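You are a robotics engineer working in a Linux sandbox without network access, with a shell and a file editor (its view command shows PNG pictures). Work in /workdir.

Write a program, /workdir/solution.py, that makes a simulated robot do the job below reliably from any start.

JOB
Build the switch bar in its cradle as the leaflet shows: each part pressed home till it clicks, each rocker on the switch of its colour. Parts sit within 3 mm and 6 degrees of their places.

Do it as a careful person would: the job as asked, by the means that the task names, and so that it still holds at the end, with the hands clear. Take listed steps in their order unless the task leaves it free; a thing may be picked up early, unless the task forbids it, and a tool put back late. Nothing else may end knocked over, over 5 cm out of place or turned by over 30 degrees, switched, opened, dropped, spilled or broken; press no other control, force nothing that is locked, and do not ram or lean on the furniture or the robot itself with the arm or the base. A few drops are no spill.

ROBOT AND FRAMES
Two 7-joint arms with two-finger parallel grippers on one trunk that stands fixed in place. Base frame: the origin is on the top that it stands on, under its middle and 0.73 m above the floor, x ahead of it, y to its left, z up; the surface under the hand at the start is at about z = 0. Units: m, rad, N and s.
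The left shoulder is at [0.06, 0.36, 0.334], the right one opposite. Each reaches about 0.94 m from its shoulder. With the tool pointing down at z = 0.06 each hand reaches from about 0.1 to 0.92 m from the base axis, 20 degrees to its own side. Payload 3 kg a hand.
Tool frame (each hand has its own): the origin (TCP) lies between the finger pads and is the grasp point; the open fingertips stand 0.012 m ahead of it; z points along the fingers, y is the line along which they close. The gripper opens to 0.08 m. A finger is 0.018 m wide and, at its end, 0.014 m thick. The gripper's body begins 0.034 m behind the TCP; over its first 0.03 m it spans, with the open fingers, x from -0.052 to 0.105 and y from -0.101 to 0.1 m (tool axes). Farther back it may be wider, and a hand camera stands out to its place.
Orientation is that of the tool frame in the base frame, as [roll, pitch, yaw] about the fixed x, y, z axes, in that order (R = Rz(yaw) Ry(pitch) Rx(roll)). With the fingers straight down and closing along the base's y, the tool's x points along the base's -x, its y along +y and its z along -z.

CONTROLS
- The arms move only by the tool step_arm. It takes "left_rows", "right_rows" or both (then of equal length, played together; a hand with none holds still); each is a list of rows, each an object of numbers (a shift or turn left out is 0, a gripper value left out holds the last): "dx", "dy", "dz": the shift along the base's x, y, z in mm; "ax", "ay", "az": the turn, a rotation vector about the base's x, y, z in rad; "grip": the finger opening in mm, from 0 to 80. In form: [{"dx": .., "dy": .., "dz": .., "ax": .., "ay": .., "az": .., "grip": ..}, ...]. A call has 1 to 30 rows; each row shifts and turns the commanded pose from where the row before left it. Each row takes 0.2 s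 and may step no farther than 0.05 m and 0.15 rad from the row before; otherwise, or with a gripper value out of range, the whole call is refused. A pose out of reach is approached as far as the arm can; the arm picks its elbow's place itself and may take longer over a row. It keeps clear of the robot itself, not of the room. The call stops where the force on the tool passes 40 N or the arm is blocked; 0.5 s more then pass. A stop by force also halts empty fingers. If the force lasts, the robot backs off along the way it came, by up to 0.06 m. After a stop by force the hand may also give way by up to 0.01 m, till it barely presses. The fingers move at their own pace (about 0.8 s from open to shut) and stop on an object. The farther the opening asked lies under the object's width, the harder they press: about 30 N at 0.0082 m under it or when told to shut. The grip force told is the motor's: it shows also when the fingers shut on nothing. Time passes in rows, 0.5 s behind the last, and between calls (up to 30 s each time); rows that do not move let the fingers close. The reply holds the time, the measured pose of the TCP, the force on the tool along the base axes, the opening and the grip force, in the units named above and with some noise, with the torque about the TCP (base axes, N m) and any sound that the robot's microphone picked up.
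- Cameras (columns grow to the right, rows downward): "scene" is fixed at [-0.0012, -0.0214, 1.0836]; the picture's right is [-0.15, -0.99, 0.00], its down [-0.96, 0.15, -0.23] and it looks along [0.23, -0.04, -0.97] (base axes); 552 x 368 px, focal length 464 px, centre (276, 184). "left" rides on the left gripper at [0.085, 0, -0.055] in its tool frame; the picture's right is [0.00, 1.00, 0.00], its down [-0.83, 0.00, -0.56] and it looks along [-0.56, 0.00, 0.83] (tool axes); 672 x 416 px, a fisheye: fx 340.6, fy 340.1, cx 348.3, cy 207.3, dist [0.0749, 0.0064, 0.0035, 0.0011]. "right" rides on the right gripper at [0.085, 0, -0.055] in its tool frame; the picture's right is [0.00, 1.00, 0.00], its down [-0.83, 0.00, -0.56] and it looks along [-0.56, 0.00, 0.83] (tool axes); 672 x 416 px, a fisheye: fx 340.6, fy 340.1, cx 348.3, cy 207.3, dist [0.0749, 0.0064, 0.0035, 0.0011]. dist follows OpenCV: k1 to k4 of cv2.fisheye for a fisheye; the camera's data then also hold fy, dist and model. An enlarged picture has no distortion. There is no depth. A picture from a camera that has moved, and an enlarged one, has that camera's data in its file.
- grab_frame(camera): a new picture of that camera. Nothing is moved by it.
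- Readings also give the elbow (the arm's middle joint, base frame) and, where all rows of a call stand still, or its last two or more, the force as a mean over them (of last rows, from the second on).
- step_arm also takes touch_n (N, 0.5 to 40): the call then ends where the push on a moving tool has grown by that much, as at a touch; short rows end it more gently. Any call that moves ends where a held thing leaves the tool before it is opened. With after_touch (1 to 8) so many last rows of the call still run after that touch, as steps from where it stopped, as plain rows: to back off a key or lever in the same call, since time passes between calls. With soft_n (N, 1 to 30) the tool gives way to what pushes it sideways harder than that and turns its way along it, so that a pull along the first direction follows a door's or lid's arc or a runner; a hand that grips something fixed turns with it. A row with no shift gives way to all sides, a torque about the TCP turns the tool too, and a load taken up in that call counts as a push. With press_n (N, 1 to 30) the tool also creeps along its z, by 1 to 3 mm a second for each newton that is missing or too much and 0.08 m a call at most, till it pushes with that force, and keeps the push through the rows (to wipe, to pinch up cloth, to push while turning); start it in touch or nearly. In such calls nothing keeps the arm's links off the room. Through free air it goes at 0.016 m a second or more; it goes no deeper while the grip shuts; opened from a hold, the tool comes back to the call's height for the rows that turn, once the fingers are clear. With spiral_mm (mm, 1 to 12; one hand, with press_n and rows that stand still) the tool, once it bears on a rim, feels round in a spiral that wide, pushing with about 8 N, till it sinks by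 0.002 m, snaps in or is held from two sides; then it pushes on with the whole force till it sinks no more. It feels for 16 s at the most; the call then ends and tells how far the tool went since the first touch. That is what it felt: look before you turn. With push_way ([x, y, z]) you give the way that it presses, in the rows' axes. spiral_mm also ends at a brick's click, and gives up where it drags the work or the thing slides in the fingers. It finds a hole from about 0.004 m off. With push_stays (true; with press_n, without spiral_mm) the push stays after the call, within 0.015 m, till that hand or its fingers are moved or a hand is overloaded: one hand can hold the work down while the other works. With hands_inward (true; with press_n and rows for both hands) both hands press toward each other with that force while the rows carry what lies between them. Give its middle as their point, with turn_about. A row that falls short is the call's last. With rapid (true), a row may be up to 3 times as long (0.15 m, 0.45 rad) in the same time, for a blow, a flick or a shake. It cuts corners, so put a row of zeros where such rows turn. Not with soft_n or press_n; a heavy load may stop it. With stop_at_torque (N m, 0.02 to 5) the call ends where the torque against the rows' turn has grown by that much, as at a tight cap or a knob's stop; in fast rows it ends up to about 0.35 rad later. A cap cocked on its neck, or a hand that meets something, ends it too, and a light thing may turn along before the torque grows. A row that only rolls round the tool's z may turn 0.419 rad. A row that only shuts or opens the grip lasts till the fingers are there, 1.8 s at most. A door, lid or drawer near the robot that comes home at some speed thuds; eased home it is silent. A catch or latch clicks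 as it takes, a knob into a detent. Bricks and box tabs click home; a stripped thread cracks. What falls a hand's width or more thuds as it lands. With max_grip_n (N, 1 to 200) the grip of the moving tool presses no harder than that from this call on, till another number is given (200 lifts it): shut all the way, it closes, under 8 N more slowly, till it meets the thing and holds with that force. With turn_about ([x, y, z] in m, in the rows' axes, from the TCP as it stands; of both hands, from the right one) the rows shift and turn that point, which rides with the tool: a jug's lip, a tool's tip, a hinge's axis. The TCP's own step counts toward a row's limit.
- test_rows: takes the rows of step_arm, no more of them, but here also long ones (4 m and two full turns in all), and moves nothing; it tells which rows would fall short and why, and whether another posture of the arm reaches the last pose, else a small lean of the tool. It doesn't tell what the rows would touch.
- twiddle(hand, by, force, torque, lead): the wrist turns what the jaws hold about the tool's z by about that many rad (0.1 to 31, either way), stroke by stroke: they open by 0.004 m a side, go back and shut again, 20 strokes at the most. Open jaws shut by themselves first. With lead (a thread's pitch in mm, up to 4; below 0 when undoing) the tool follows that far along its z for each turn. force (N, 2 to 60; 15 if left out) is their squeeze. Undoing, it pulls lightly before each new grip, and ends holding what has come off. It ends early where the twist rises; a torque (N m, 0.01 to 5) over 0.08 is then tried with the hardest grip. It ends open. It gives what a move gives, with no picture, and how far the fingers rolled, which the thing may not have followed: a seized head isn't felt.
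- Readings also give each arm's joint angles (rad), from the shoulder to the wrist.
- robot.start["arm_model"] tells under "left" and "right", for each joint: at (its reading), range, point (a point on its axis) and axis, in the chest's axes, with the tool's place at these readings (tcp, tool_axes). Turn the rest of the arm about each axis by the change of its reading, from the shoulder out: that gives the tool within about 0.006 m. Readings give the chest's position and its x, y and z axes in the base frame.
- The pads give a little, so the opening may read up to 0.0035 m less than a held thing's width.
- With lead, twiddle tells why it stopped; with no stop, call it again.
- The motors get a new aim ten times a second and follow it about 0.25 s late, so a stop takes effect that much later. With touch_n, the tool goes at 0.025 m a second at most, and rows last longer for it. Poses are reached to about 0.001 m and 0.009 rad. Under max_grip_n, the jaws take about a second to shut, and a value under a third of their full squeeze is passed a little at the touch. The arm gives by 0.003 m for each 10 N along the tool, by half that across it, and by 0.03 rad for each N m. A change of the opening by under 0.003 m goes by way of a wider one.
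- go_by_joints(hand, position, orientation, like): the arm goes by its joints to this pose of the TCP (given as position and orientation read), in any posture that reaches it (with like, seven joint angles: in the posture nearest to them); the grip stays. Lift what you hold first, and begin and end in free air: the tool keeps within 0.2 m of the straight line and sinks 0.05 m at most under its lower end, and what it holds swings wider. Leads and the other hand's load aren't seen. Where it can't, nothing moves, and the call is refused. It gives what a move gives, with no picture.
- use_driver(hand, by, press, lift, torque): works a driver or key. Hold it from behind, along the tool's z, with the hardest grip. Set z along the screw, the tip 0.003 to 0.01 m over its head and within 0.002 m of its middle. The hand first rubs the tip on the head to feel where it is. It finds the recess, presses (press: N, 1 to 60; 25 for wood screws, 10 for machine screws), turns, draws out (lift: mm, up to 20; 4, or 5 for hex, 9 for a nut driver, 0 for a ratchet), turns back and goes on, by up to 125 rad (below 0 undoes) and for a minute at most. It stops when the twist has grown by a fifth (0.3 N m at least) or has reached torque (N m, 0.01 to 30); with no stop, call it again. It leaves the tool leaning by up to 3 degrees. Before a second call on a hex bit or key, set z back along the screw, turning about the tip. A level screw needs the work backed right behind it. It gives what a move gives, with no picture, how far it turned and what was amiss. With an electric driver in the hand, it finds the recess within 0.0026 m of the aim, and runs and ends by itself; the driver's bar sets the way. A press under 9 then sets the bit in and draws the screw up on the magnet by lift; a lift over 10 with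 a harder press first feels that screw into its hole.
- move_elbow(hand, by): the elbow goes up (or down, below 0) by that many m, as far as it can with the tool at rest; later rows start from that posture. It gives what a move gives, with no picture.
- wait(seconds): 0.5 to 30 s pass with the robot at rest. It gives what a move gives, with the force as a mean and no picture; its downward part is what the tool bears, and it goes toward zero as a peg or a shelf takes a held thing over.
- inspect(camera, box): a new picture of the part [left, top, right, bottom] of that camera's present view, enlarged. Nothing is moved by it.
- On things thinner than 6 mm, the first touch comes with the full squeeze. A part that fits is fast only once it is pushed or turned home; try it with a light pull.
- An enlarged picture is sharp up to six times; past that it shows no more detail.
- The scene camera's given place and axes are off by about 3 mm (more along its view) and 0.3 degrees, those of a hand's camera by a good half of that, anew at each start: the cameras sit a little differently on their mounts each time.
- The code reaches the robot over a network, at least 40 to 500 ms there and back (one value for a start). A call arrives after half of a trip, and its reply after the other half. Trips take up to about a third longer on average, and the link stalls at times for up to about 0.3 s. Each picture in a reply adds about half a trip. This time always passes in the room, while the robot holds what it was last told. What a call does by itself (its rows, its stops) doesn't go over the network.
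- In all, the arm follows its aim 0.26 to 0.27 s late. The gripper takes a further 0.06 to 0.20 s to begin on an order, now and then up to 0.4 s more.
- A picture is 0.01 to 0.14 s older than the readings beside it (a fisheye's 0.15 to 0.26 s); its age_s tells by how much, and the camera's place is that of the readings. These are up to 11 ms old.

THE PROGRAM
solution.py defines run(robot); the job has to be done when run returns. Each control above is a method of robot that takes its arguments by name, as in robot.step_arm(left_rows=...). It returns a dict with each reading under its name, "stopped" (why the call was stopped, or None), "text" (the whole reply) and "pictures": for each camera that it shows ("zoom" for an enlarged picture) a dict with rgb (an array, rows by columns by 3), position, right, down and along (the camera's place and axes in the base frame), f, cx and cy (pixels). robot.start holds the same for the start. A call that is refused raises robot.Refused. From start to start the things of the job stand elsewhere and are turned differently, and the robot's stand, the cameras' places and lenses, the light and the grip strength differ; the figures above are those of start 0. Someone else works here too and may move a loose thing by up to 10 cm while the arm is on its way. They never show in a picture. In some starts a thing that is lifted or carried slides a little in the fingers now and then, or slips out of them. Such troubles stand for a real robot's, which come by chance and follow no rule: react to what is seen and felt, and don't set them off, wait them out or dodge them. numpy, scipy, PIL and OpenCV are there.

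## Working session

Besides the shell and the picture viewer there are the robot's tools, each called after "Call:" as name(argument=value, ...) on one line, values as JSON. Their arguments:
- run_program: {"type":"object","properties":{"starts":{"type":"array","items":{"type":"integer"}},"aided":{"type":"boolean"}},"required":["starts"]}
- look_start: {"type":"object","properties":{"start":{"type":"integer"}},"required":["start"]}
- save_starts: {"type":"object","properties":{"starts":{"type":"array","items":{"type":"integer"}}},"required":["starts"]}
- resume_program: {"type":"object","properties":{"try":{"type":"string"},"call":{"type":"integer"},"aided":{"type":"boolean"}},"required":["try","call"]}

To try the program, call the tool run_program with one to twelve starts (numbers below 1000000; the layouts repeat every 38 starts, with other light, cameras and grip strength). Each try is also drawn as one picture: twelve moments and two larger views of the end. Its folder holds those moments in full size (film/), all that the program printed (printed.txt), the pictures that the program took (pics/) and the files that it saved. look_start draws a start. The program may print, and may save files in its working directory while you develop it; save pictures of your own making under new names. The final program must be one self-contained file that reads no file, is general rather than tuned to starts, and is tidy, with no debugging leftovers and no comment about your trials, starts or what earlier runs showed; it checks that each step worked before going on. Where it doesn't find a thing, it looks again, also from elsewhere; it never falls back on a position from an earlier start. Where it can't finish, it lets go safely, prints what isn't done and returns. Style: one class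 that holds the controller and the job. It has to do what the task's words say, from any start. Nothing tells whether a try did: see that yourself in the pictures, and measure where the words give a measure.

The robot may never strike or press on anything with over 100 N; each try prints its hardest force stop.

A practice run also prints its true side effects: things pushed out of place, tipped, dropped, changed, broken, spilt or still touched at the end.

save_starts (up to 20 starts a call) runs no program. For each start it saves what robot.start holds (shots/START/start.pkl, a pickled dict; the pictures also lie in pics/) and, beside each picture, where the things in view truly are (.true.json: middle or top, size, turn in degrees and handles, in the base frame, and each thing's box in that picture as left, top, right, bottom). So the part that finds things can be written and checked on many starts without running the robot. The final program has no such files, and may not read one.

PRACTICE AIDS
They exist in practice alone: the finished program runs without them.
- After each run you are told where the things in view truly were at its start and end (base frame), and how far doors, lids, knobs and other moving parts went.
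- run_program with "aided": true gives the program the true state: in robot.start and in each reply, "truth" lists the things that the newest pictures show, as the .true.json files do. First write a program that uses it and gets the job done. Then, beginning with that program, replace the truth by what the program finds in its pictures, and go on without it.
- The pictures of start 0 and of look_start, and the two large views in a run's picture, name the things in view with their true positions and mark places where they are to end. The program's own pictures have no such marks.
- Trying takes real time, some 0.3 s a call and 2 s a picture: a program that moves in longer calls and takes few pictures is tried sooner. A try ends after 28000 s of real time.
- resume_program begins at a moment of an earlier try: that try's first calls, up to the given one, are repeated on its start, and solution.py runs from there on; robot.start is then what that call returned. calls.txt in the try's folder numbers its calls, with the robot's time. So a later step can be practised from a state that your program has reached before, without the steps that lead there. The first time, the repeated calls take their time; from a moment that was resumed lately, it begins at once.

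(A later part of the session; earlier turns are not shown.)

```bash
cd /workdir; ls; wc -l src/*; cat mk.py; cat src/h_job.py
```

```text
__pycache__
ba.py
col.py
core.py
dbg.py
dev.py
dots.py
e0.py
e1.py
e2.py
e3.py
e4.py
ed1.py
ed2.py
ed3.py
ed4.py
ed5.py
ed6.py
ed7.py
ed8.py
ex.py
ik.py
lay.py
lib.py
meas.py
mk.py
pics
plotlay.py
runs
sheet.py
shots
solution.py
src
start0
sub.py
survey_sol.py
t1.py
t10.py
t11.py
t12.py
t13.py
t14.py
t15.py
t16.py
t17.py
t18.py
t19.py
t2.py
t20.py
t21.py
t22.py
t3.py
t4.py
t5.py
t6.py
t7.py
t8.py
t9.py
v
   58 src/a_head.py
   89 src/b_shapes.py
  103 src/c_parts.py
  188 src/d_fit.py
  251 src/e_colour.py
   47 src/f_map.py
  246 src/g_plan.py
  562 src/h_job.py
    4 src/i_run.py
 1548 total
import sys,glob
s=''.join(open(f).read() for f in sorted(glob.glob('/workdir/src/*.py')))
if len(sys.argv)>1: s+='\n\n'+''.join(open(f).read() for f in sys.argv[1:])
open('/workdir/solution.py','w').write(s); compile(s,'s','exec')


# ---------------------------------------------------------------- the controller and the job

FLANGE = -110 * Z
PICTURE_SIZE, LENS_CENTRE = np.array([672, 416]), np.array([348, 207])
PARKING = {"left": frame(330, 600, 360, 0.7) @ DOWN, "right": frame(330, -600, 360, -0.7) @ DOWN}
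OVERVIEWS = {"right": ((410, -360), (170, -360), (130, -80), (410, -50)), "left": ((410, 240), (150, 200))}
OTHER_OVERVIEWS = {"right": ((320, -500), (290, -210)), "left": ((290, 80), (340, 400))}
HOVER = {False: 45, True: 80}
PLAY = [0.6, 0.6, 0, 0, 0, 0.006]
ALOFT, ENTRY, FIRM_PRESS, HOPELESS = 340, 14, 13, 160


class SwitchBarBuilder:
    """Finds the parts with the hand cameras and fits them into the cradle in the order of the leaflet."""

    def __init__(self, robot):
        self.robot = robot
        self.tool, self.width, self.joints, self.elbow, self.cast = {}, {}, {}, {}, {}
        self.mount = {hand: MOUNT for hand in FEET}
        self.cradle, self.rest, self.parts = cradle_part(), rest_part(), leaflet_parts()
        self.bar, self.working = None, None
        self.clutter = np.full(MAP_CELLS, LEAFLET_HEIGHT, np.float32)
        self.clicked = False
        self.note(robot.wait(seconds=0.5))
        self.aim, self.arrivals = dict(self.tool), dict.fromkeys(FEET, 1)

    # ------------------------------------------------------------ moving

    def note(self, reply):
        for hand in FEET:
            self.tool[hand] = frame(*np.multiply(reply[hand + "_position"], 1000))
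            self.tool[hand][:3, :3] = Rotation.from_euler("xyz", reply[hand + "_orientation"]).as_matrix()
            self.width[hand], self.elbow[hand] = reply[hand + "_width"] * 1000, reply[hand + "_elbow"][2] * 1000
            self.joints[hand] = reply[hand + "_joint angles"]
        self.clicked |= any(sound in reply["text"] for sound in ("heard: snap", "heard: click"))
        return reply

    def send(self, hand, rows, **options):
        """Plays the rows; tells whether they all ran as asked."""
        for first in range(0, len(rows), 30):
            reply = self.note(self.robot.step_arm(**{hand + "_rows": rows[first:first + 30]}, **options))
            cut_short = reply["stopped"] or "out of reach" in reply["text"]
            if cut_short or "press_n" in options:
                self.aim[hand], self.arrivals[hand] = self.tool[hand], 1
            if cut_short:
                return False
        return True

    def rows_through(self, hand, poses, step):
        rows = []
        for start, end in zip([self.aim[hand], *poses], poses):
            shift, rotation = end[:3, 3] - start[:3, 3], rotation_between(start, end)
            count = int(max(np.linalg.norm(shift), 340 * np.linalg.norm(rotation)) / step) + 1
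            rows += [dict(zip(("dx", "dy", "dz", "ax", "ay", "az"), (np.r_[shift, rotation] / count).tolist()))] * count
        return rows

    def follow(self, hand, poses, step, grip=None, **options):
        """Goes through the poses. The arm lands a little beside its aim, so the aim is averaged over arrivals."""
        rows = self.rows_through(hand, poses, step) + [{}]
        if grip is not None:
            rows[0] = dict(rows[0], grip=float(grip))
        if not self.send(hand, rows, **options):
            return False
        self.arrivals[hand] += 1
        share, aim, reached = max(1 / self.arrivals[hand], 0.15), poses[-1], self.tool[hand]
        wrist = apply(aim, FLANGE)
        self.aim[hand] = (frame(*share * (apply(reached, FLANGE) - wrist))
                          @ turn(share * rotation_between(aim, reached), wrist) @ aim)
        return True

    def lower(self, hand, target, height, beyond, step, force):
        """Goes to a height above the target, then straight down until it is there or feels the force."""
        if not self.follow(hand, [frame(z=height) @ target], 5, touch_n=5):
            return False
        slant = (self.tool[hand] - self.aim[hand])[:3, :3] @ FLANGE
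        target = frame(*slant) @ target
        target[:3, :3] = self.aim[hand][:3, :3]
        heights = [height - 1, -beyond] if beyond else [height - 1, 4, 2.5, 1.5, 0.7, 0]
        return self.follow(hand, [frame(z=z) @ target for z in heights], step, touch_n=force)

    def set_grip(self, hand, opening):
        return self.send(hand, [{"grip": float(opening)}, {}])

    def things(self, but=None):
        return [thing for thing in (self.cradle, self.rest, *self.parts) if thing.pose is not None and thing is not but]

    def known(self, but=None):
        return [(thing.body, thing.pose) for thing in self.things(but)]

    def heights(self, but=None):
        return np.maximum(self.clutter, height_map(self.known(but)))

    def headroom(self, but=None):
        """The surface that a travelling hand stays over."""
        return grown(np.maximum(self.heights(but), LOOSE_HEIGHT), 4) + 10

    def verdict(self, hand, poses):
        """What the robot says about going through the poses."""
        try:
            return self.robot.test_rows(**{hand + "_rows": self.rows_through(hand, poses, np.inf)})["text"]
        except self.robot.Refused:
            return ""

    def in_reach(self, hand, poses):
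        return "every row is in reach" in self.verdict(hand, poses)

    def change_posture(self, hand, poses):
        """Rises as high as the arm lets it, then goes by the joints to the first of the poses that it can."""
        for height in (ALOFT, 250, 170, 110):
            top = frame(z=height - self.aim[hand][2, 3]) @ self.aim[hand]
            if height > self.aim[hand][2, 3] + 10 and self.in_reach(hand, [top]):
                self.follow(hand, [top], 35)
        for pose in poses if self.tool[hand][2, 3] > 100 else ():
            with contextlib.suppress(self.robot.Refused):
                reply = self.note(self.robot.go_by_joints(
                    hand=hand, position=(pose[:3, 3] / 1000).tolist(), like=easiest_posture(hand, pose).joints,
                    orientation=Rotation.from_matrix(pose[:3, :3]).as_euler("xyz").tolist()))
                self.aim[hand], self.arrivals[hand] = self.tool[hand], 1
                return not reply["stopped"]
        return False

    def raise_elbow(self, hand):
        """The elbow stays as low as an awkward pose has left it, unless it is brought up again."""
        sag = easiest_posture(hand, self.tool[hand]).elbow - self.elbow[hand]
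        if sag > 20:
            with contextlib.suppress(self.robot.Refused):
                self.note(self.robot.move_elbow(hand=hand, by=sag / 1000))
                self.aim[hand], self.arrivals[hand] = self.tool[hand], 1

    def route(self, hand, goal, points, headroom, then):
        """Poses to the goal that are in reach: on the direct way, or else wide round the arms' feet and the mast."""
        start = self.aim[hand]
        for stops in ([start, goal], [start, backed_off(start), backed_off(goal), goal]):
            legs = [way(hand, a, b, points, headroom) for a, b in zip(stops, stops[1:])]
            poses = [pose for leg in legs for pose in leg[:-1:2]] + legs[-1][-1:]
            if self.in_reach(hand, [*thinned(poses), *then]):
                return poses
        return None

    def travel(self, hand, goal, load=None, grip=None, then=()):
        """Goes over everything to the goal, or to as far above it as it takes to stay clear, in a posture from which
        the poses that come then are in reach."""
        points, headroom = hand_points(round(grip or self.width[hand])), self.headroom(load)
        if load:
            points = np.vstack([points, apply(load.grip, lattice(load.body))])
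        ends = arm_terms(hand, goal), arm_terms(hand, self.aim[hand]), np.zeros(6)
        aloft = [arm_pose(hand, [400, np.clip(a[1], -0.8, 0.8), ALOFT, np.clip(b[3], -2, 2), 0, 0])
                 for b in ends for a in ends]
        fresh_starts = [[], aloft, [frame(z=max(0, 120 - goal[2, 3])) @ goal]]
        wound_up = abs(self.joints[hand][2]) > 1.7 or abs(self.joints[hand][4]) > 1.9
        if wound_up and not load and np.linalg.norm((goal - self.aim[hand])[:3, 3]) > 60:
            fresh_starts[:2] = aloft, []
        for starts in fresh_starts:
            if starts and not self.change_posture(hand, starts):
                continue
            poses = self.route(hand, goal, points, headroom, then)
            if poses:
                arrived = self.follow(hand, poses, 35 if load else 48, grip)
                if arrived and not load:
                    self.raise_elbow(hand)
                return arrived
        return False

    def park(self, hand):
        return np.linalg.norm((self.tool[hand] - PARKING[hand])[:3, 3]) < 20 or self.travel(hand, PARKING[hand])

    def call_on(self, hand):
        """Parks the other hand; tells whether it is out of the way."""
        self.working = hand
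        return self.park("left" if hand == "right" else "right")

    # ------------------------------------------------------------ looking

    def look(self, hand, points=None, half=166):
        """An enlarged picture from the hand's camera that takes in the points, or else the middle of its view."""
        tool, middle = self.tool[hand], LENS_CENTRE
        if points is not None:
            seen = apply(inverse(tool @ self.mount[hand]), points)
            angle = np.arctan2(np.hypot(*seen[:, :2].T), seen[:, 2])[:, None]
            pixels = (LENS_CENTRE + unit(seen[:, :2]) * 340 * angle * (1 + 0.075 * angle ** 2)).clip(0, PICTURE_SIZE)
            middle, half = (pixels.min(0) + pixels.max(0)) / 2, int(np.clip(np.ptp(pixels, axis=0).max() / 2, 56, 200))
        middle = np.clip(middle.astype(int), half, PICTURE_SIZE - half)
        zoom = self.robot.inspect(camera=hand, box=np.r_[middle - half, middle + half].tolist())["pictures"]["zoom"]
        view = Record(hand=hand, rgb=zoom["rgb"], tool=tool, camera=tool @ self.mount[hand], focal=zoom["f"],
                      centre=np.array([zoom["cx"], zoom["cy"]]) - 0.5, width=self.width[hand],
                      gripper=gripper(self.width[hand], 0.8),
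                      log=np.log(cv2.GaussianBlur(zoom["rgb"].astype(np.float32), (0, 0), 0.7) + 8))
        view.free = unhidden(view)
        return view

    def look_at(self, hand, thing, pose, margin):
        return self.look(hand, apply(pose, solid(*(thing.size / 2 + (margin, margin, 0))).hulls[0] + thing.middle))

    def overview(self, places):
        """Pictures straight down on these places, from high up."""
        views = []
        for hand, spots in places.items():
            self.call_on(hand)
            taken = []
            for x, y in spots:
                self.travel(hand, frame(x + 30, y, 420) @ turn(0.5 * Y) @ DOWN @ frame(*-MOUNT[:3, 3]), grip=80)
                taken.append(self.look(hand))
            if hand not in self.cast:
                self.cast[hand] = colour_cast(taken)
            for view in taken:
                view.maps = colour_maps(view, self.cast[hand])
            views += taken
        return views

    def calibrate(self, hand):
        """Finds how the camera sits on the hand, and just where the cradle is, from views from all sides."""
        self.call_on(hand)
        views, (x, y, _) = [], self.cradle.pose[:3, 3]
        bearing = np.arctan2(y - FEET[hand][1], x - FEET[hand][0]) + EASY_TWIST[hand]
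        for twist, side, leaning in ((-2.0, 55, True), (-0.7, -45, False), (0.5, -55, True), (1.8, 45, False)):
            poses = [frame(x, y, 0, bearing + twist + extra) @ frame(45 - 30 * lean, aside, 100 + 45 * lean)
                     @ turn(0.25 * lean * Y) @ DOWN
                     for extra in (0, -0.3, 0.3) for lean in (leaning, not leaning) for aside in (side, -side)]
            self.travel(hand, min(poses, key=lambda pose: max(2, strain(hand, pose))))
            views.append(self.look_at(hand, self.cradle, self.cradle.pose, 10))
        correction, pose, left = camera_correction(views, self.cradle.body, self.cradle.pose)
        if left < 0.25:
            self.mount[hand], self.cradle.pose = self.mount[hand] @ correction, pose
        return left < 0.25

    def identify(self, views):
        """Gives each part the likeliest place in the views that nothing else has."""
        matches = []
        for thing in self.parts:
            lie, most = frame(z=REST_HEIGHT if thing.kind in ON_REST else 0), 14 if thing.kind == "module" else 6
            matches += [(*match, thing) for match in sightings(views, thing, [lie], most)]
        for score, pose, thing in sorted(matches, key=lambda match: -match[0]):
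            gaps = [np.linalg.norm(apply(other.pose, other.middle) - apply(pose, thing.middle))
                    for other in self.things()]
            if thing.pose is None and score > 0.35 and min(gaps) > 12:
                thing.pose = pose

    def survey(self):
        """Finds the cradle, the cameras' places on the hands, the parts and whatever else is on the table."""
        views = []
        for places in (OVERVIEWS, OTHER_OVERVIEWS):
            views += self.overview(places)
            found = sightings(views, self.cradle, [frame()], 4)
            if found and found[0][0] > 0.4:
                break
        else:
            return False
        self.cradle.pose = min(twins(self.cradle, found[0][1]), key=lambda pose: pose[1, 0])
        self.clutter = clutter_map(views, self.known())
        if not all(self.calibrate(hand) or self.calibrate(hand) for hand in ("left", "right")):
            return False
        self.bar = self.cradle.pose
        views = [from_camera(view, view.tool @ self.mount[view.hand]) for view in views]
        self.identify(views)
        frames = [thing.pose[:2, 3] for thing in self.things() if thing.kind in ON_REST]
        if len(frames) == 2:
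            self.rest.pose = frame(*np.mean(frames, 0), 0, np.arctan2(*(frames[1] - frames[0])[::-1]))
        self.clutter = clutter_map(views, self.known())
        return True

    def close_view(self, view, thing):
        view.maps = colour_maps(view, self.cast[view.hand])
        return without(view, thing, self.things(thing))

    def examine(self, thing, point):
< truncated lines 342-365 >
...- near[:2])), 1):
            view = without(self.overview({hand: [spot]})[0], thing, self.things())
            suspects = [match for match in sightings([view], thing, resting_lies(thing), 8) if doubted(match) > 0.02
                        and all(np.linalg.norm(apply(match[1], thing.middle) - point) > 20 for point in tried)]
            if suspects and doubted(max(suspects, key=doubted)) > 0.15 / count:
                tried.append(apply(max(suspects, key=doubted)[1], thing.middle))
                matches += [match for match in [self.examine(thing, tried[-1])] if match[0]]
            if matches and doubted(max(matches, key=doubted)) > 0.35 / count:
                thing.likeness, thing.pose = max(matches, key=doubted)
                if heights_under(self.clutter, apply(thing.pose, thing.middle)) > 5:
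                    self.clutter[grown(height_map([(thing.body, thing.pose)]), 10) > 0] = 0
                return True
        return False

    def look_closely(self, hand, thing):
        """Corrects the thing's pose from the hand above it; tells whether it is there."""
        view, before = self.close_view(self.look_at(hand, thing, thing.pose, 14), thing), thing.pose
        score, pose = settle(view, thing, before)
        if upright(before) or score < thing.likeness / 2:
            score, pose = max((score, pose), sighting(view, thing, [before], apply(before, thing.middle), 12),
                              key=lambda match: match[0])
        if score < min(0.3, thing.likeness / 3):
            return False
        if thing.period == 0 and abs(pose[2, 2]) > 0.99:
            pose = frame(*(pose - before)[:3, 3]) @ before
        thing.pose = min(twins(thing, pose), key=lambda twin: np.linalg.norm(rotation_between(before, twin)))
        return True

    def look_in_hand(self, hand, thing):
        points = apply(thing.grip, solid(*(thing.size / 2 + 5)).hulls[0] + thing.middle).clip(-60, 85)
        return self.look(hand, apply(self.tool[hand], points))

    def seen_in_seat(self, hand, thing):
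        """Tells whether the thing shows in its seat; if so, finds where the bar lies within the cradle's play."""
        view = self.look_at(hand, self.parts[0], self.bar @ frame(z=25), 5)
        built = [other for other in self.parts if other.home or other is thing]
        body = join(*[moved(other.body, other.seat) for other in built])
        bar, _ = refine([view], body, self.bar, PLAY, [(self.cradle.body, self.cradle.pose)])
        _, agreement = refine([view], thing.body, bar @ thing.seat, PLAY, self.known(thing))
        self.agreement = agreement
        if agreement > 0.42:
            self.bar = bar
            for other in built:
                other.pose = bar @ other.seat
        return agreement > 0.42

    def look_again(self, hand, thing):
        """Checks the seat from other sides; forgets where the thing is if it doesn't show there."""
        for tool in vantage_points(hand, apply(thing.pose, thing.middle), self.headroom())[1]:
            if self.travel(hand, tool) and self.seen_in_seat(hand, thing):
                return True
        thing.pose = None
        return False

    # ------------------------------------------------------------ planning

    def clearing(self, thing, grasp, hand, maps):
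        """A pose on open table to set the thing down at and take it well from, rolled toward upright."""
        held = turn(Y * grasp.roll) @ inverse(grasp.level) @ grasp.pose
        fingers = apply(held @ inverse(grasp.grip), hand_points(grasp.opening))
        sink = min(apply(held, thing.corners)[:, 2].min(), fingers[:, 2].min() - 1.2)
        held = frame(*-apply(held, thing.middle)[:2], -sink) @ held
        room, places = ndimage.distance_transform_edt(maps[0] == 0), []
        wanted = np.linalg.norm(thing.size) / 2 + (45 if upright(held) else 90)
        for x, y in itertools.product(range(170, 471, 30), range(-330, 301, 30)):
            cost = max(0, wanted - heights_under(room, np.array([x, y]))) / 2
            places.append((cost + np.hypot(x - grasp.pose[0, 3], y - grasp.pose[1, 3]) / 80, x, y))
        next_grasps = [other for other in grasps(thing, frame()) if other.cost == 0][:2]
        best = np.inf, None
        for (cost, x, y), yaw in itertools.product(sorted(places)[:40], np.arange(12) * np.pi / 6):
            if cost + 1 > best[0]:
                break
            goal = frame(x, y, 0, yaw) @ held
            tool, flat = goal @ inverse(grasp.grip), frame(x, y, 0, heading(goal))
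            cost += strain(hand, tool) + crowding(maps, grasp.opening, tool)
            cost += 5 * max(0, overlap(maps[2], lattice(thing.body), goal))
            if cost < best[0]:
                cost += min(crowding(maps, other.opening, flat @ other.tool) + strain(side, flat @ other.tool)
                            for other in next_grasps for side in FEET)
            best = min(best, (cost, goal), key=lambda choice: choice[0])
        return best[1]

    def options(self, thing, maps, failures):
        """The ways to bring the thing into its seat, or else to a clearing to take it anew from there; best first."""
        waiting = []
        for grasp in sorted(grasps(thing, thing.pose), key=lambda grasp: grasp.cost):
            waiting.sort(key=lambda option: option.total)
            while waiting and waiting[0].total < grasp.cost:
                yield waiting.pop(0)
            crowded = grasp.cost + crowding(maps, grasp.opening, grasp.tool)
            for hand in FEET if crowded < HOPELESS else ():
                taking = crowded + strain(hand, grasp.tool) + (0 if hand == self.working else 1.5)
                taking += sum(repetition(failed, hand, grasp.tool) for failed in failures)
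                choices = [(taking + DETOUR * (grasp.fitting + thing.moves / 2), None)]
                for goal in twins(thing, self.bar @ thing.seat) if grasp.fitting else ():
                    tool = goal @ inverse(grasp.grip)
                    choices.append((taking + strain(hand, tool) + 6 * max(0, overlap(maps[1], HAND_BODY, tool)), goal))
                total, goal = min(choices, key=lambda choice: choice[0])
                if total < HOPELESS:
                    waiting.append(Record(**vars(grasp), hand=hand, goal=goal, seats=goal is not None, total=total))
        yield from sorted(waiting, key=lambda option: option.total)

    def plan(self, thing, failures):
        """The best of the options that the arm has a posture for."""
        heights, refused = self.heights(thing), []
        maps = [grown(heights, margin) for margin in (1, 3, 8)]
        for option in self.options(thing, maps, failures):
            hand, tool = option.hand, option.tool
            if any(hand == other.hand and np.allclose(tool, other.tool) for other in refused) or not self.call_on(hand):
                continue
            if (strain(hand, tool) < 12 or "no clear posture" not in self.verdict(hand, [tool])
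                    or self.route(hand, tool, hand_points(option.opening), maps[2], [tool])):
                if not option.seats:
                    option.goal = self.clearing(thing, option, hand, maps)
                return option
            refused.append(option)
            if len(refused) > 80:
                break
        return None

    # ------------------------------------------------------------ handling

    def holds(self, plan):
        return abs(self.width[plan.hand] + 0.7 - plan.width) < min(2.2, plan.width / 2)

    def rise(self, hand, height):
        return self.follow(hand, [frame(z=z) @ self.aim[hand] for z in (2, 5, 10, 17, height)], 12)

    def take(self, thing, plan, shift):
        """Goes down round the thing and grips it; tells whether it has it."""
        hand, tool = plan.hand, shift @ plan.tool
        down = self.lower(hand, tool, 30, 0, 3, 4)
        if not down and (self.tool[hand] - tool)[2, 3] < 2:
            down = self.follow(hand, [frame(z=1.5) @ self.aim[hand]], 3)
        if down:
            self.set_grip(hand, 0)
            if self.holds(plan):
                return True
            self.set_grip(hand, plan.opening)
        self.rise(hand, 45)
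        return False

    def learn_grip(self, thing, plan):
        """Measures how the thing sits in the fingers while it still lies where it was taken. Tells whether its
        edges across the fingers show where they should, as they don't if it was moved just before."""
        tool, middle = self.tool[plan.hand], apply(thing.pose, thing.middle)
        squeezed = tool @ plan.grip
        shift = plan.level[:3, 1] * (plan.level[:3, 1] @ (apply(squeezed, thing.middle) - middle))
        pose = frame(*shift) @ turn(Z * rotation_between(thing.pose, squeezed)[2], middle) @ thing.pose
        thing.grip = inverse(tool) @ pose
        view = self.look_in_hand(plan.hand, thing)
        pose, agreement = refine([view], crosswise(thing.body, thing.grip), pose, [0.7, 0.7, 0, 0, 0, 0])
        pose, _ = refine([view], thing.body, pose, [0.7, 0.7, 0, 0, 0, 0.006 if thing.period else 0])
        thing.grip = inverse(tool) @ pose
        thing.look = refine([in_hand(view)], thing.body, thing.grip, HELD)[0]
        self.agreement = agreement
        return agreement > 0.3

    def check_grip(self, hand, thing):
        """Follows what the thing has slid in the fingers."""
        look = held_pose(self.look_in_hand(hand, thing), thing.body, thing.look)
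        thing.grip, thing.look = look @ inverse(thing.look) @ thing.grip, look

    def press_home(self, thing, plan):
        """Lowers the thing into its seat till it clicks; tells whether it is home."""
        hand = plan.hand
        for attempt in range(3):
            self.check_grip(hand, thing)
            target = plan.goal @ inverse(thing.grip)
            self.clicked = False
            self.lower(hand, target, ENTRY + 2, 8, 1.3, thing.handling.force)
            if attempt and not self.clicked and not self.is_down(thing, plan):
                self.send(hand, [{}] * 3, press_n=thing.handling.force, spiral_mm=3, push_way=[0, 0, -1])
            if self.clicked or self.is_down(thing, plan):
                self.send(hand, [{}] * 4, press_n=FIRM_PRESS, push_way=[0, 0, -1])
                if self.clicked or thing.kind == "box":
                    return True
            self.follow(hand, [frame(z=ENTRY + 12) @ target], 4)
            if not self.holds(plan):
                break
        return False

    def is_down(self, thing, plan):
        return apply(self.tool[plan.hand] @ thing.grip, thing.middle)[2] - apply(plan.goal, thing.middle)[2] < 1.5

    def let_go(self, plan, opening):
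        self.set_grip(plan.hand, opening)
        self.rise(plan.hand, 45)

    def set_down(self, thing, plan, places):
        """Sets the held thing down on the first of the places that it gets to, or else straight under the hand."""
        hand, thing.pose = plan.hand, None
        for place in places:
            tool = place @ inverse(thing.grip)
            if not self.holds(plan) or self.travel(hand, frame(z=ENTRY + 12) @ tool, thing, then=[tool]):
                break
        if self.holds(plan):
            height = apply(self.tool[hand] @ thing.grip, thing.corners)[:, 2].min()
            self.lower(hand, frame(z=-height) @ self.aim[hand], min(height, 15), 3, 2, 3)
            pose, thing.moves = self.tool[hand] @ thing.grip, thing.moves + 1
            standing = upright(plan.pose) and apart(thing, pose, levelled(thing, pose, 0)) < 3
            if standing and self.holds(plan) and not plan.seats:
                thing.pose, thing.likeness = levelled(thing, pose, 0), 1.0
            self.let_go(plan, plan.opening)

    def pick(self, thing, plan, failures):
        """Takes hold of the thing, if it still lies as it was seen; tells whether it has it."""
        hand, planned = plan.hand, thing.pose if thing.period else plan.pose
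        thing.pose = planned
        if not self.travel(hand, frame(z=HOVER[thing.long]) @ plan.tool, grip=plan.opening, then=[plan.tool]):
            failures.append(plan)
            return False
        if not self.look_closely(hand, thing):
            thing.pose = None
            return False
        if np.abs(apply(thing.pose, thing.corners) - apply(planned, thing.corners)).max() > 4:
            return False
        if self.take(thing, plan, thing.pose @ inverse(planned)):
            if not plan.seats:
                thing.grip = plan.grip
                return True
            if self.learn_grip(thing, plan) or sum(repetition(failed, hand, plan.tool) > 0 for failed in failures) > 1:
                return True
            self.let_go(plan, plan.opening)
            thing.pose = None
        failures.append(plan)
        return False

    def deliver(self, thing, plan):
        """Carries the held thing to its goal; tells whether that is its seat and it is home there."""
        hand, origin, target = plan.hand, self.tool[plan.hand] @ thing.grip, plan.goal @ inverse(thing.grip)
        self.rise(hand, 24)
        if plan.seats and self.holds(plan):
            arrived = self.travel(hand, frame(z=ENTRY + 12) @ target, thing, then=[target])
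            if arrived and self.holds(plan) and self.press_home(thing, plan):
                thing.pose = plan.goal
                self.let_go(plan, plan.width + thing.handling.play)
                self.follow(hand, [frame(z=30) @ self.aim[hand]], 12, grip=80)
                return self.seen_in_seat(hand, thing) or self.look_again(hand, thing)
            if self.holds(plan):
                heights = self.heights(thing)
                plan.goal = self.clearing(thing, plan, hand, [grown(heights, margin) for margin in (1, 3, 8)])
        self.set_down(thing, plan, [plan.goal, origin])
        return False

    def fit(self, thing):
        """Brings one part home, wherever it gets to on the way; tells whether it did."""
        failures, last_seen = [], self.bar[:3, 3]
        for _ in range(20):
            if thing.moves > 6 or thing.pose is None and not self.find(thing, last_seen):
                break
            last_seen, plan = thing.pose[:3, 3], self.plan(thing, failures)
            if plan is None:
                break
            if self.pick(thing, plan, failures):
                thing.home, last_seen = self.deliver(thing, plan), self.tool[plan.hand][:3, 3]
                if thing.home:
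                    break
        return thing.home

    def build(self):
        try:
            if self.survey():
                all(self.fit(thing) for thing in self.parts)
            else:
                print("The cradle wasn't found.")
        except self.robot.Refused as refusal:
            print("The robot refused a call:", refusal)
        for hand in FEET:
            self.park(hand)
        missing = [thing.name for thing in self.parts if not thing.home]
        print("Not fitted: " + ", ".join(missing) if missing else "The switch bar is built.")
```

```bash
cd /workdir; sed -n 238,268p src/h_job.py; cat src/c_parts.py; cat dbg.py e0.py
```

```text
                thing.pose = pose

    def survey(self):
        """Finds the cradle, the cameras' places on the hands, the parts and whatever else is on the table."""
        views = []
        for places in (OVERVIEWS, OTHER_OVERVIEWS):
            views += self.overview(places)
            found = sightings(views, self.cradle, [frame()], 4)
            if found and found[0][0] > 0.4:
                break
        else:
            return False
        self.cradle.pose = min(twins(self.cradle, found[0][1]), key=lambda pose: pose[1, 0])
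        self.clutter = clutter_map(views, self.known())
        if not all(self.calibrate(hand) or self.calibrate(hand) for hand in ("left", "right")):
            return False
        self.bar = self.cradle.pose
        views = [from_camera(view, view.tool @ self.mount[view.hand]) for view in views]
        self.identify(views)
        frames = [thing.pose[:2, 3] for thing in self.things() if thing.kind in ON_REST]
        if len(frames) == 2:
            self.rest.pose = frame(*np.mean(frames, 0), 0, np.arctan2(*(frames[1] - frames[0])[::-1]))
        self.clutter = clutter_map(views, self.known())
        return True

    def close_view(self, view, thing):
        view.maps = colour_maps(view, self.cast[view.hand])
        return without(view, thing, self.things(thing))

    def examine(self, thing, point):
        """Looks at a point from four sides. Gives how surely the thing lies there, and its pose."""

def gripper(width, margin=0.0):
    """The gripper at this opening, in the tool's frame."""
    half, m = width / 2, margin
    fingers = [solid(x + m, (s * (half + inner - m), s * (half + outer + m)), (top, bottom + m))
               for s in (-1, 1) for x, inner, outer, top, bottom in
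               ((9, 0, 14.5, -5.5, 12.3), (10, 7, 20, -12, -5.5), (10.5, 11, 25, -20, -12), (10.5, 12, 28, -34, -20))]
    return join(*fingers, solid(26, 101, (-110, -34)), solid((-52, 0), 45, (-110, -38)))


def cradle_shape():
    pieces = [block(107.7, 41.7, (0, 8.1), 0.5), solid(132, 12, (0, 7))]
    for s in (-1, 1):
        end = (s * 87.6, s * 93.6), 34.6, (8.1, 20.3)
        pieces += [solid(*end), frame_edges(*end, 0.4, lambda a, b: (a + b)[2] <= 0 or (a + b)[0] * s >= 0)]
        for t in (-1, 1):
            side = (s * 54.9, s * 87.6), (t * 28.6, t * 34.6), (8.1, 20.3)
            pieces += [solid(*side), frame_edges(*side, 0.4, lambda a, b: (a + b)[0] * s <= 0 and (
                (a + b)[2] <= 0 or (a + b)[1] * t >= 0))]
    return join(*pieces)


def box_shape():
    return join(frame_edges(87, 28, (0, 26.3), 0.4), walls(87, 28, 84, 25, (0, 26)), solid(87, 28, (0, 3)),
                outline(84.6, 25.9, 26.3), outline(83.8, 25, 3.2), spot(-40, 0, 3.2, 4), spot(40, 0, 3.2, 4))


def grid_shape():
    return join(frame_edges(87, 25.1, (5.1, 9), 0.4), walls(87, 25, 70, 15, (5, 9)), spot(-79, 0, 9, 4),
                *[solid((x - 2, x + 2), 15, (5, 9)) for x in range(-48, 49, 24)],
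                *[outline((x - 10.2, x + 10.2), 15.4, 9) for x in range(-60, 61, 24)],
                *[solid(83, (s * 21, s * 24.5), (0, 5)) for s in (-1, 1)])


def plate_shape():
    return join(frame_edges(88.9, 29.1, (0, 9), 0.5), walls(89, 29, 71.6, 18.6, (0, 9)), outline(71.6, 18.6, 9))


def module_shape(*peg):
    foot = frame_edges(9.6, 14.8, (2.5, 9), 0.3, lambda a, b: (a + b)[2] == 0)
    return join(block(11, 18, (9, 21.1), 1.0), solid(9.6, 14.8, (0, 9)), foot, *peg)


def strip_shape():
    return join(block(32, 4.5, (0, 15), 0.6), *[spot(x, 0, 15.3, 2.25) for x in range(-24, 25, 12)])


# How each kind of part is handled. grip: the height of the middle of the faces that the fingers take. tips: how far
# the fingertips stay above its underside. play: how far the fingers open to let it go. force: what brings it home.
HANDLING = {"box": Record(grip=17, tips=7.7, play=10, force=12), "strip": Record(grip=10, tips=4.7, play=7, force=10),
            "grid": Record(grip=7, tips=1.7, play=6, force=10), "module": Record(grip=16, tips=11, play=10, force=16),
            "plate": Record(grip=4.5, tips=0.6, play=10, force=10), "cap": Record(grip=6, tips=1.4, play=10, force=7)}
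REST_HEIGHT, ON_REST = 10, ("grid", "plate")


def part(name, kind, body, colour, seat, marks=(), tone=None, period=np.pi):
    """seat: its place along the bar and its height in the cradle. marks: points and their colours. tone: how much
    brighter than the table a colourless part is, as a logarithm. period: the turn that leaves it the same."""
    corners = np.vstack(body.hulls)
    low, high = corners.min(0), corners.max(0)
    return Record(name=name, kind=kind, body=body, colour=colour, seat=frame(seat[0], 0, seat[1]), marks=marks,
                  tone=tone, period=period, corners=corners, size=high - low, middle=(low + high) / 2,
                  long=high[0] - low[0] > 100, handling=HANDLING.get(kind), pose=None, home=False, moves=0,
                  likeness=1.0)


def cradle_part():
    brackets = [((x, y, 20.3), "green") for x in (-90.6, 90.6) for y in (-20, 0, 20)]
    return part("cradle", "cradle", cradle_shape(), "plain", (0, 0), brackets)


def rest_part():
    bars = [solid((x - 4, x + 4), 32, (0, REST_HEIGHT)) for x in (-175, -45, 45, 175)]
    return part("rest", "rest", join(solid(179, 6, (0, 5)), *bars), "wood", (0, 0))


def leaflet_parts():
    """The parts in the order of the leaflet. The bar's x runs from the robot's left to its right."""
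    switch = module_shape(block(3.1, 6, (20, 25.6), 0.9))
    rocker = join(block(9.7, 14, (0, 11), 0.7), underside(outline(5, 12.5, 0), outline(3.7, 7.8, 0)))
    lens = join(cylinder(8, 0, 14, 5.6), underside(spot(0, 0, 0, 5.5), spot(0, 0, -0.3, 3.8)))
    knob = join(cylinder(9.9, 0, 15.1, 0.5), underside(spot(0, 0, 0, 5), spot(0, 0, -0.3, 3.4)))
    lever, holes = [((0, 0, 25.6), "plain")], [((0, y, 21), "dark") for y in (-8, 8)]
    screws = [((x, y, 15.3), "other") for x in (-24, 0, 24) for y in (-0.8, 0.8)]
    return [
        part("back box", "box", box_shape(), "plain", (0, 8), [((-40, 0, 3), "red"), ((40, 0, 3), "blue")], 0.4,
             2 * np.pi),
        part("red strip", "strip", strip_shape(), "red", (-40, 11), screws),
        part("blue strip", "strip", strip_shape(), "blue", (40, 11), screws),
        part("grid", "grid", grid_shape(), "plain", (0, 29), [((-79, 0, 9), "warm")], 0.0, 2 * np.pi),
        part("pilot", "module", module_shape(cylinder(3.4, 21, 27.6, 2.8)), "plain", (-60, 29), tone=-0.3),
        part("red switch", "module", switch, "red", (-36, 29), lever),
        part("blue switch", "module", switch, "blue", (-12, 29), lever),
        part("dimmer", "module", module_shape(cylinder(3, 21, 28.7, 2.5)), "plain", (12, 29), tone=0.45),
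        part("first outlet", "module", module_shape(), "plain", (36, 29), holes, 0.9),
        part("second outlet", "module", module_shape(), "plain", (60, 29), holes, 0.9),
        part("face plate", "plate", plate_shape(), "plain", (0, 38), tone=1.0),
        part("lens", "cap", lens, "orange", (-60, 50), period=0),
        part("red rocker", "cap", rocker, "red", (-36, 50)),
        part("blue rocker", "cap", rocker, "blue", (-12, 50)),
        part("knob", "cap", knob, "plain", (12, 50), tone=0.75, period=0),
    ]

import pickle,time
np.set_printoptions(suppress=True,precision=1,linewidth=200)
LOG=open('log.txt','w')
def log(*a): print(*a,file=LOG,flush=True)
def six(T): return np.r_[T[:3,3],Rotation.from_matrix(T[:3,:3]).as_rotvec()/DEG]
class Dev(SwitchBarBuilder):
    limit=2500; n=0; t=0; now=''; events=[]
    def event(self,s): self.events.append(f'{self.now}:{s}'); log('  ## EVENT',s)
    def note(self,reply):
        r=super().note(reply); self.reply=r; self.t=r['time_s']; known=('left_','right_','chest','time_s','left joints','right joints')
        extra=[l[:220] for l in r['text'].split('\n') if not l.startswith(known) and 'as was asked' not in l]
        if extra: log('   !',r['time_s'],extra)
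        if 'left the tool' in r['text']:
            p=self.tool[self.working][:3,3]; g=self.taken; goal=self.bar@self.thing.seat
            self.event(f'DROP(t{self.t-g[0]:.0f} d{np.linalg.norm((p-g[1])[:2]):.0f} left{np.linalg.norm((p-goal[:3,3])[:2]):.0f} z{p[2]:.0f})')
        if self.t>self.limit: raise SystemExit('time')
        if 'out of reach' in r['text']: self.event('reach')
        return r
    def look(self,hand,*a,**k):
        v=super().look(hand,*a,**k); Dev.n+=1; v.n=Dev.n
        pickle.dump(dict(jpg=cv2.imencode('.jpg',v.rgb,[cv2.IMWRITE_JPEG_QUALITY,97,cv2.IMWRITE_JPEG_SAMPLING_FACTOR,cv2.IMWRITE_JPEG_SAMPLING_FACTOR_444])[1],**{k:getattr(v,k) for k in('hand','tool','camera','focal','centre','width')},cast=self.cast.get(hand),parts=[(t.name,t.pose,getattr(t,'grip',None),t.home,getattr(t,'look',None)) for t in self.parts],bar=self.bar,cradle=self.cradle.pose,now=self.now,by=sys._getframe(2).f_code.co_name),open(f'v{Dev.n:03d}.pkl','wb'))
        return v
    def truth(self,thing):
        r=self.robot.grab_frame(camera='scene'); t=r.get('truth') or []; t=t['things'] if isinstance(t,dict) else t
        for x in t:
            if all(w in x['name'] for w in thing.name.split() if w not in('first','second')): log('   truth',{k:v for k,v in x.items() if k!='box'})
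    def state(self): pickle.dump({k:getattr(self,k) for k in('cast','mount','cradle','parts','bar')}|{'clutter':self.clutter.astype(np.float16)},open(f'state_{self.now.replace(" ","_")}.pkl','wb'))
    def calibrate(self,hand):
        r=super().calibrate(hand); T=self.mount[hand]@inverse(MOUNT); log('cal',hand,r,six(T),'cradle',self.cradle.pose[:2,3],round(heading(self.cradle.pose)/DEG,2)); return r
    def verdict(self,hand,poses):
        r=super().verdict(hand,poses); self.tests+=1
        if 'every row' not in r: log('   test',hand,len(poses),'%.0f'%strain(hand,poses[-1]),six(poses[-1])[:3],r[r.find('('):][:60],'| NO' if 'no clear' in r else '| alt')
        return r
    tests=0
    def change_posture(self,hand,pose):
        r=super().change_posture(hand,pose); self.event('joints' if r else 'JOINTS?'); log('   q',self.reply[hand+'_joint angles']); return r
    def raise_elbow(self,hand):
        e,t=self.elbow[hand],self.t; super().raise_elbow(hand)
        if self.t>t: log('   elbow %.0f -> %.0f (%.0f) %.0fs'%(e,self.elbow[hand],easiest_posture(hand,self.tool[hand]).elbow,self.t-t),self.reply[hand+'_joint angles'])
    def plan(self,thing,failures):
        self.tests=0; t0=time.process_time(); p=super().plan(thing,failures)
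        if p is None: self.event('noplan'); return p
        log(f' plan t={self.t} {p.hand} seats={p.seats} cost {p.total:.0f} strain {strain(p.hand,p.tool):.0f} pitch {p.pitch/DEG:.0f} roll {p.roll/DEG:.0f} w{p.width:.0f} open {p.opening} at',thing.pose[:3,3],'tests',self.tests,'cpu %.0f'%(time.process_time()-t0))
        if not p.seats: self.event('roll' if abs(p.roll)>.5 else 'reloc')
        return p
    def look_closely(self,hand,thing):
        b=thing.pose; r=super().look_closely(hand,thing); log(f' hover v{Dev.n}',r,six(inverse(b)@thing.pose))
        if not r: self.event('gone')
        return r
    def find(self,thing,near):
        r=super().find(thing,near); log(f' find v{Dev.n}',r,near,six(thing.pose) if r else '')
        self.truth(thing)
        if not r: self.event('lost')
        return r
    def examine(self,thing,point):
        s,p=super().examine(thing,point); log(f' examine v{Dev.n}',point,'%.2f'%s,*((apply(p,thing.middle),'tilt %.0f'%(np.arccos(p[2,2].clip(-1,1))/DEG)) if s else ()))
        if s and not upright(p): self.event('tilt%.0f'%(np.arccos(p[2,2].clip(-1,1))/DEG))
        return s,p
    def take(self,thing,plan,shift):
        r=super().take(thing,plan,shift); self.taken=self.t,self.tool[plan.hand][:3,3]; log(' take',r,'w %.1f'%self.width[plan.hand],six(inverse(shift@plan.tool)@self.tool[plan.hand]))
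        if not r: self.event('miss')
        return r
    def learn_grip(self,thing,plan):
        r=super().learn_grip(thing,plan); self.taken=self.t,self.tool[plan.hand][:3,3]; log(f' grip v{Dev.n}',six(thing.grip@inverse(plan.grip)),'bias',six(thing.look@inverse(thing.grip)),'agree %.2f'%self.agreement)
        if not r: self.event('badgrip')
        return r
    def check_grip(self,hand,thing):
        g=thing.grip; super().check_grip(hand,thing); d=six(thing.grip@inverse(g)); log(f' slid v{Dev.n}',d,'w %.1f'%self.width[hand])
        if np.abs(d[:3]).max()>1.2 or np.abs(d[3:]).max()>3: self.event('slid%.0f'%d[2])
    def send(self,hand,rows,**o):
        r=super().send(hand,rows,**o)
        if self.pressing and o:
            th,pl=self.pressing; log('   ',{k:v for k,v in o.items() if k!='push_way'},len(rows),r,six(inverse(pl.goal)@self.tool[hand]@th.grip),'F',self.reply[hand+'_wrist_force'],'click' if self.clicked else '')
        if 'spiral_mm' in o: self.event('spiral')
        return r
    pressing=None
    def press_home(self,thing,plan):
        self.pressing=thing,plan; r=super().press_home(thing,plan); self.pressing=None; log(' home',r)
        if not r: self.event('nothome')
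        return r
    def seen_in_seat(self,hand,thing):
        r=super().seen_in_seat(hand,thing); log(f' bar v{Dev.n}',six(inverse(self.cradle.pose)@self.bar)[[0,1,5]].round(2).tolist(),'%.2f'%self.agreement)
        if self.agreement<.55: self.event('seat%.2f'%self.agreement)
        return r
    def fit(self,thing):
        self.thing=thing; self.now=thing.name; log('==',thing.name,'t',self.t); self.state(); r=super().fit(thing)
        if not r: self.event('FAIL')
        return r
import sys
def run(robot):
    j=Dev(robot)
    try: j.build()
    finally: print(' '.join(j.events)[:600])
```

```bash
cd /workdir; ls runs | tail -30; ls runs/034_start36 | head -20; grep -n "pop" -r runs/*/log.txt | cut -c1-250 | head -20
```

```text
030_start0
031_start12
031_start13
031_start18
031_start19
031_start33
031_start35
031_start36
031_start9
032_start14
032_start16
032_start17
032_start18
032_start19
032_start33
032_start36
032_start4
032_start5
032_start9
033_start36
034_start14
034_start18
034_start21
034_start22
034_start23
034_start24
034_start25
034_start26
034_start27
034_start36
calls.txt
film.png
log.txt
printed.txt
solution.py
state_back_box.pkl
state_blue_rocker.pkl
state_blue_strip.pkl
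state_blue_switch.pkl
state_dimmer.pkl
state_face_plate.pkl
state_first_outlet.pkl
state_grid.pkl
state_knob.pkl
state_lens.pkl
state_pilot.pkl
state_red_rocker.pkl
state_red_strip.pkl
state_red_switch.pkl
state_second_outlet.pkl
runs/026_start7/log.txt:194:   ! 846.3 ['heard: pop']
runs/026_start8/log.txt:143:   ! 543.5 ['heard: pop']
runs/031_start12/log.txt:152:   ! 562.7 ['heard: pop']
runs/031_start13/log.txt:148:   ! 492.0 ['heard: pop']
runs/032_start4/log.txt:207:   ! 754.0 ['heard: pop']
runs/034_start23/log.txt:146:   ! 511.1 ['heard: pop']
runs/034_start24/log.txt:146:   ! 512.5 ['heard: pop']
runs/034_start36/log.txt:172:   ! 835.0 ['heard: pop']
```

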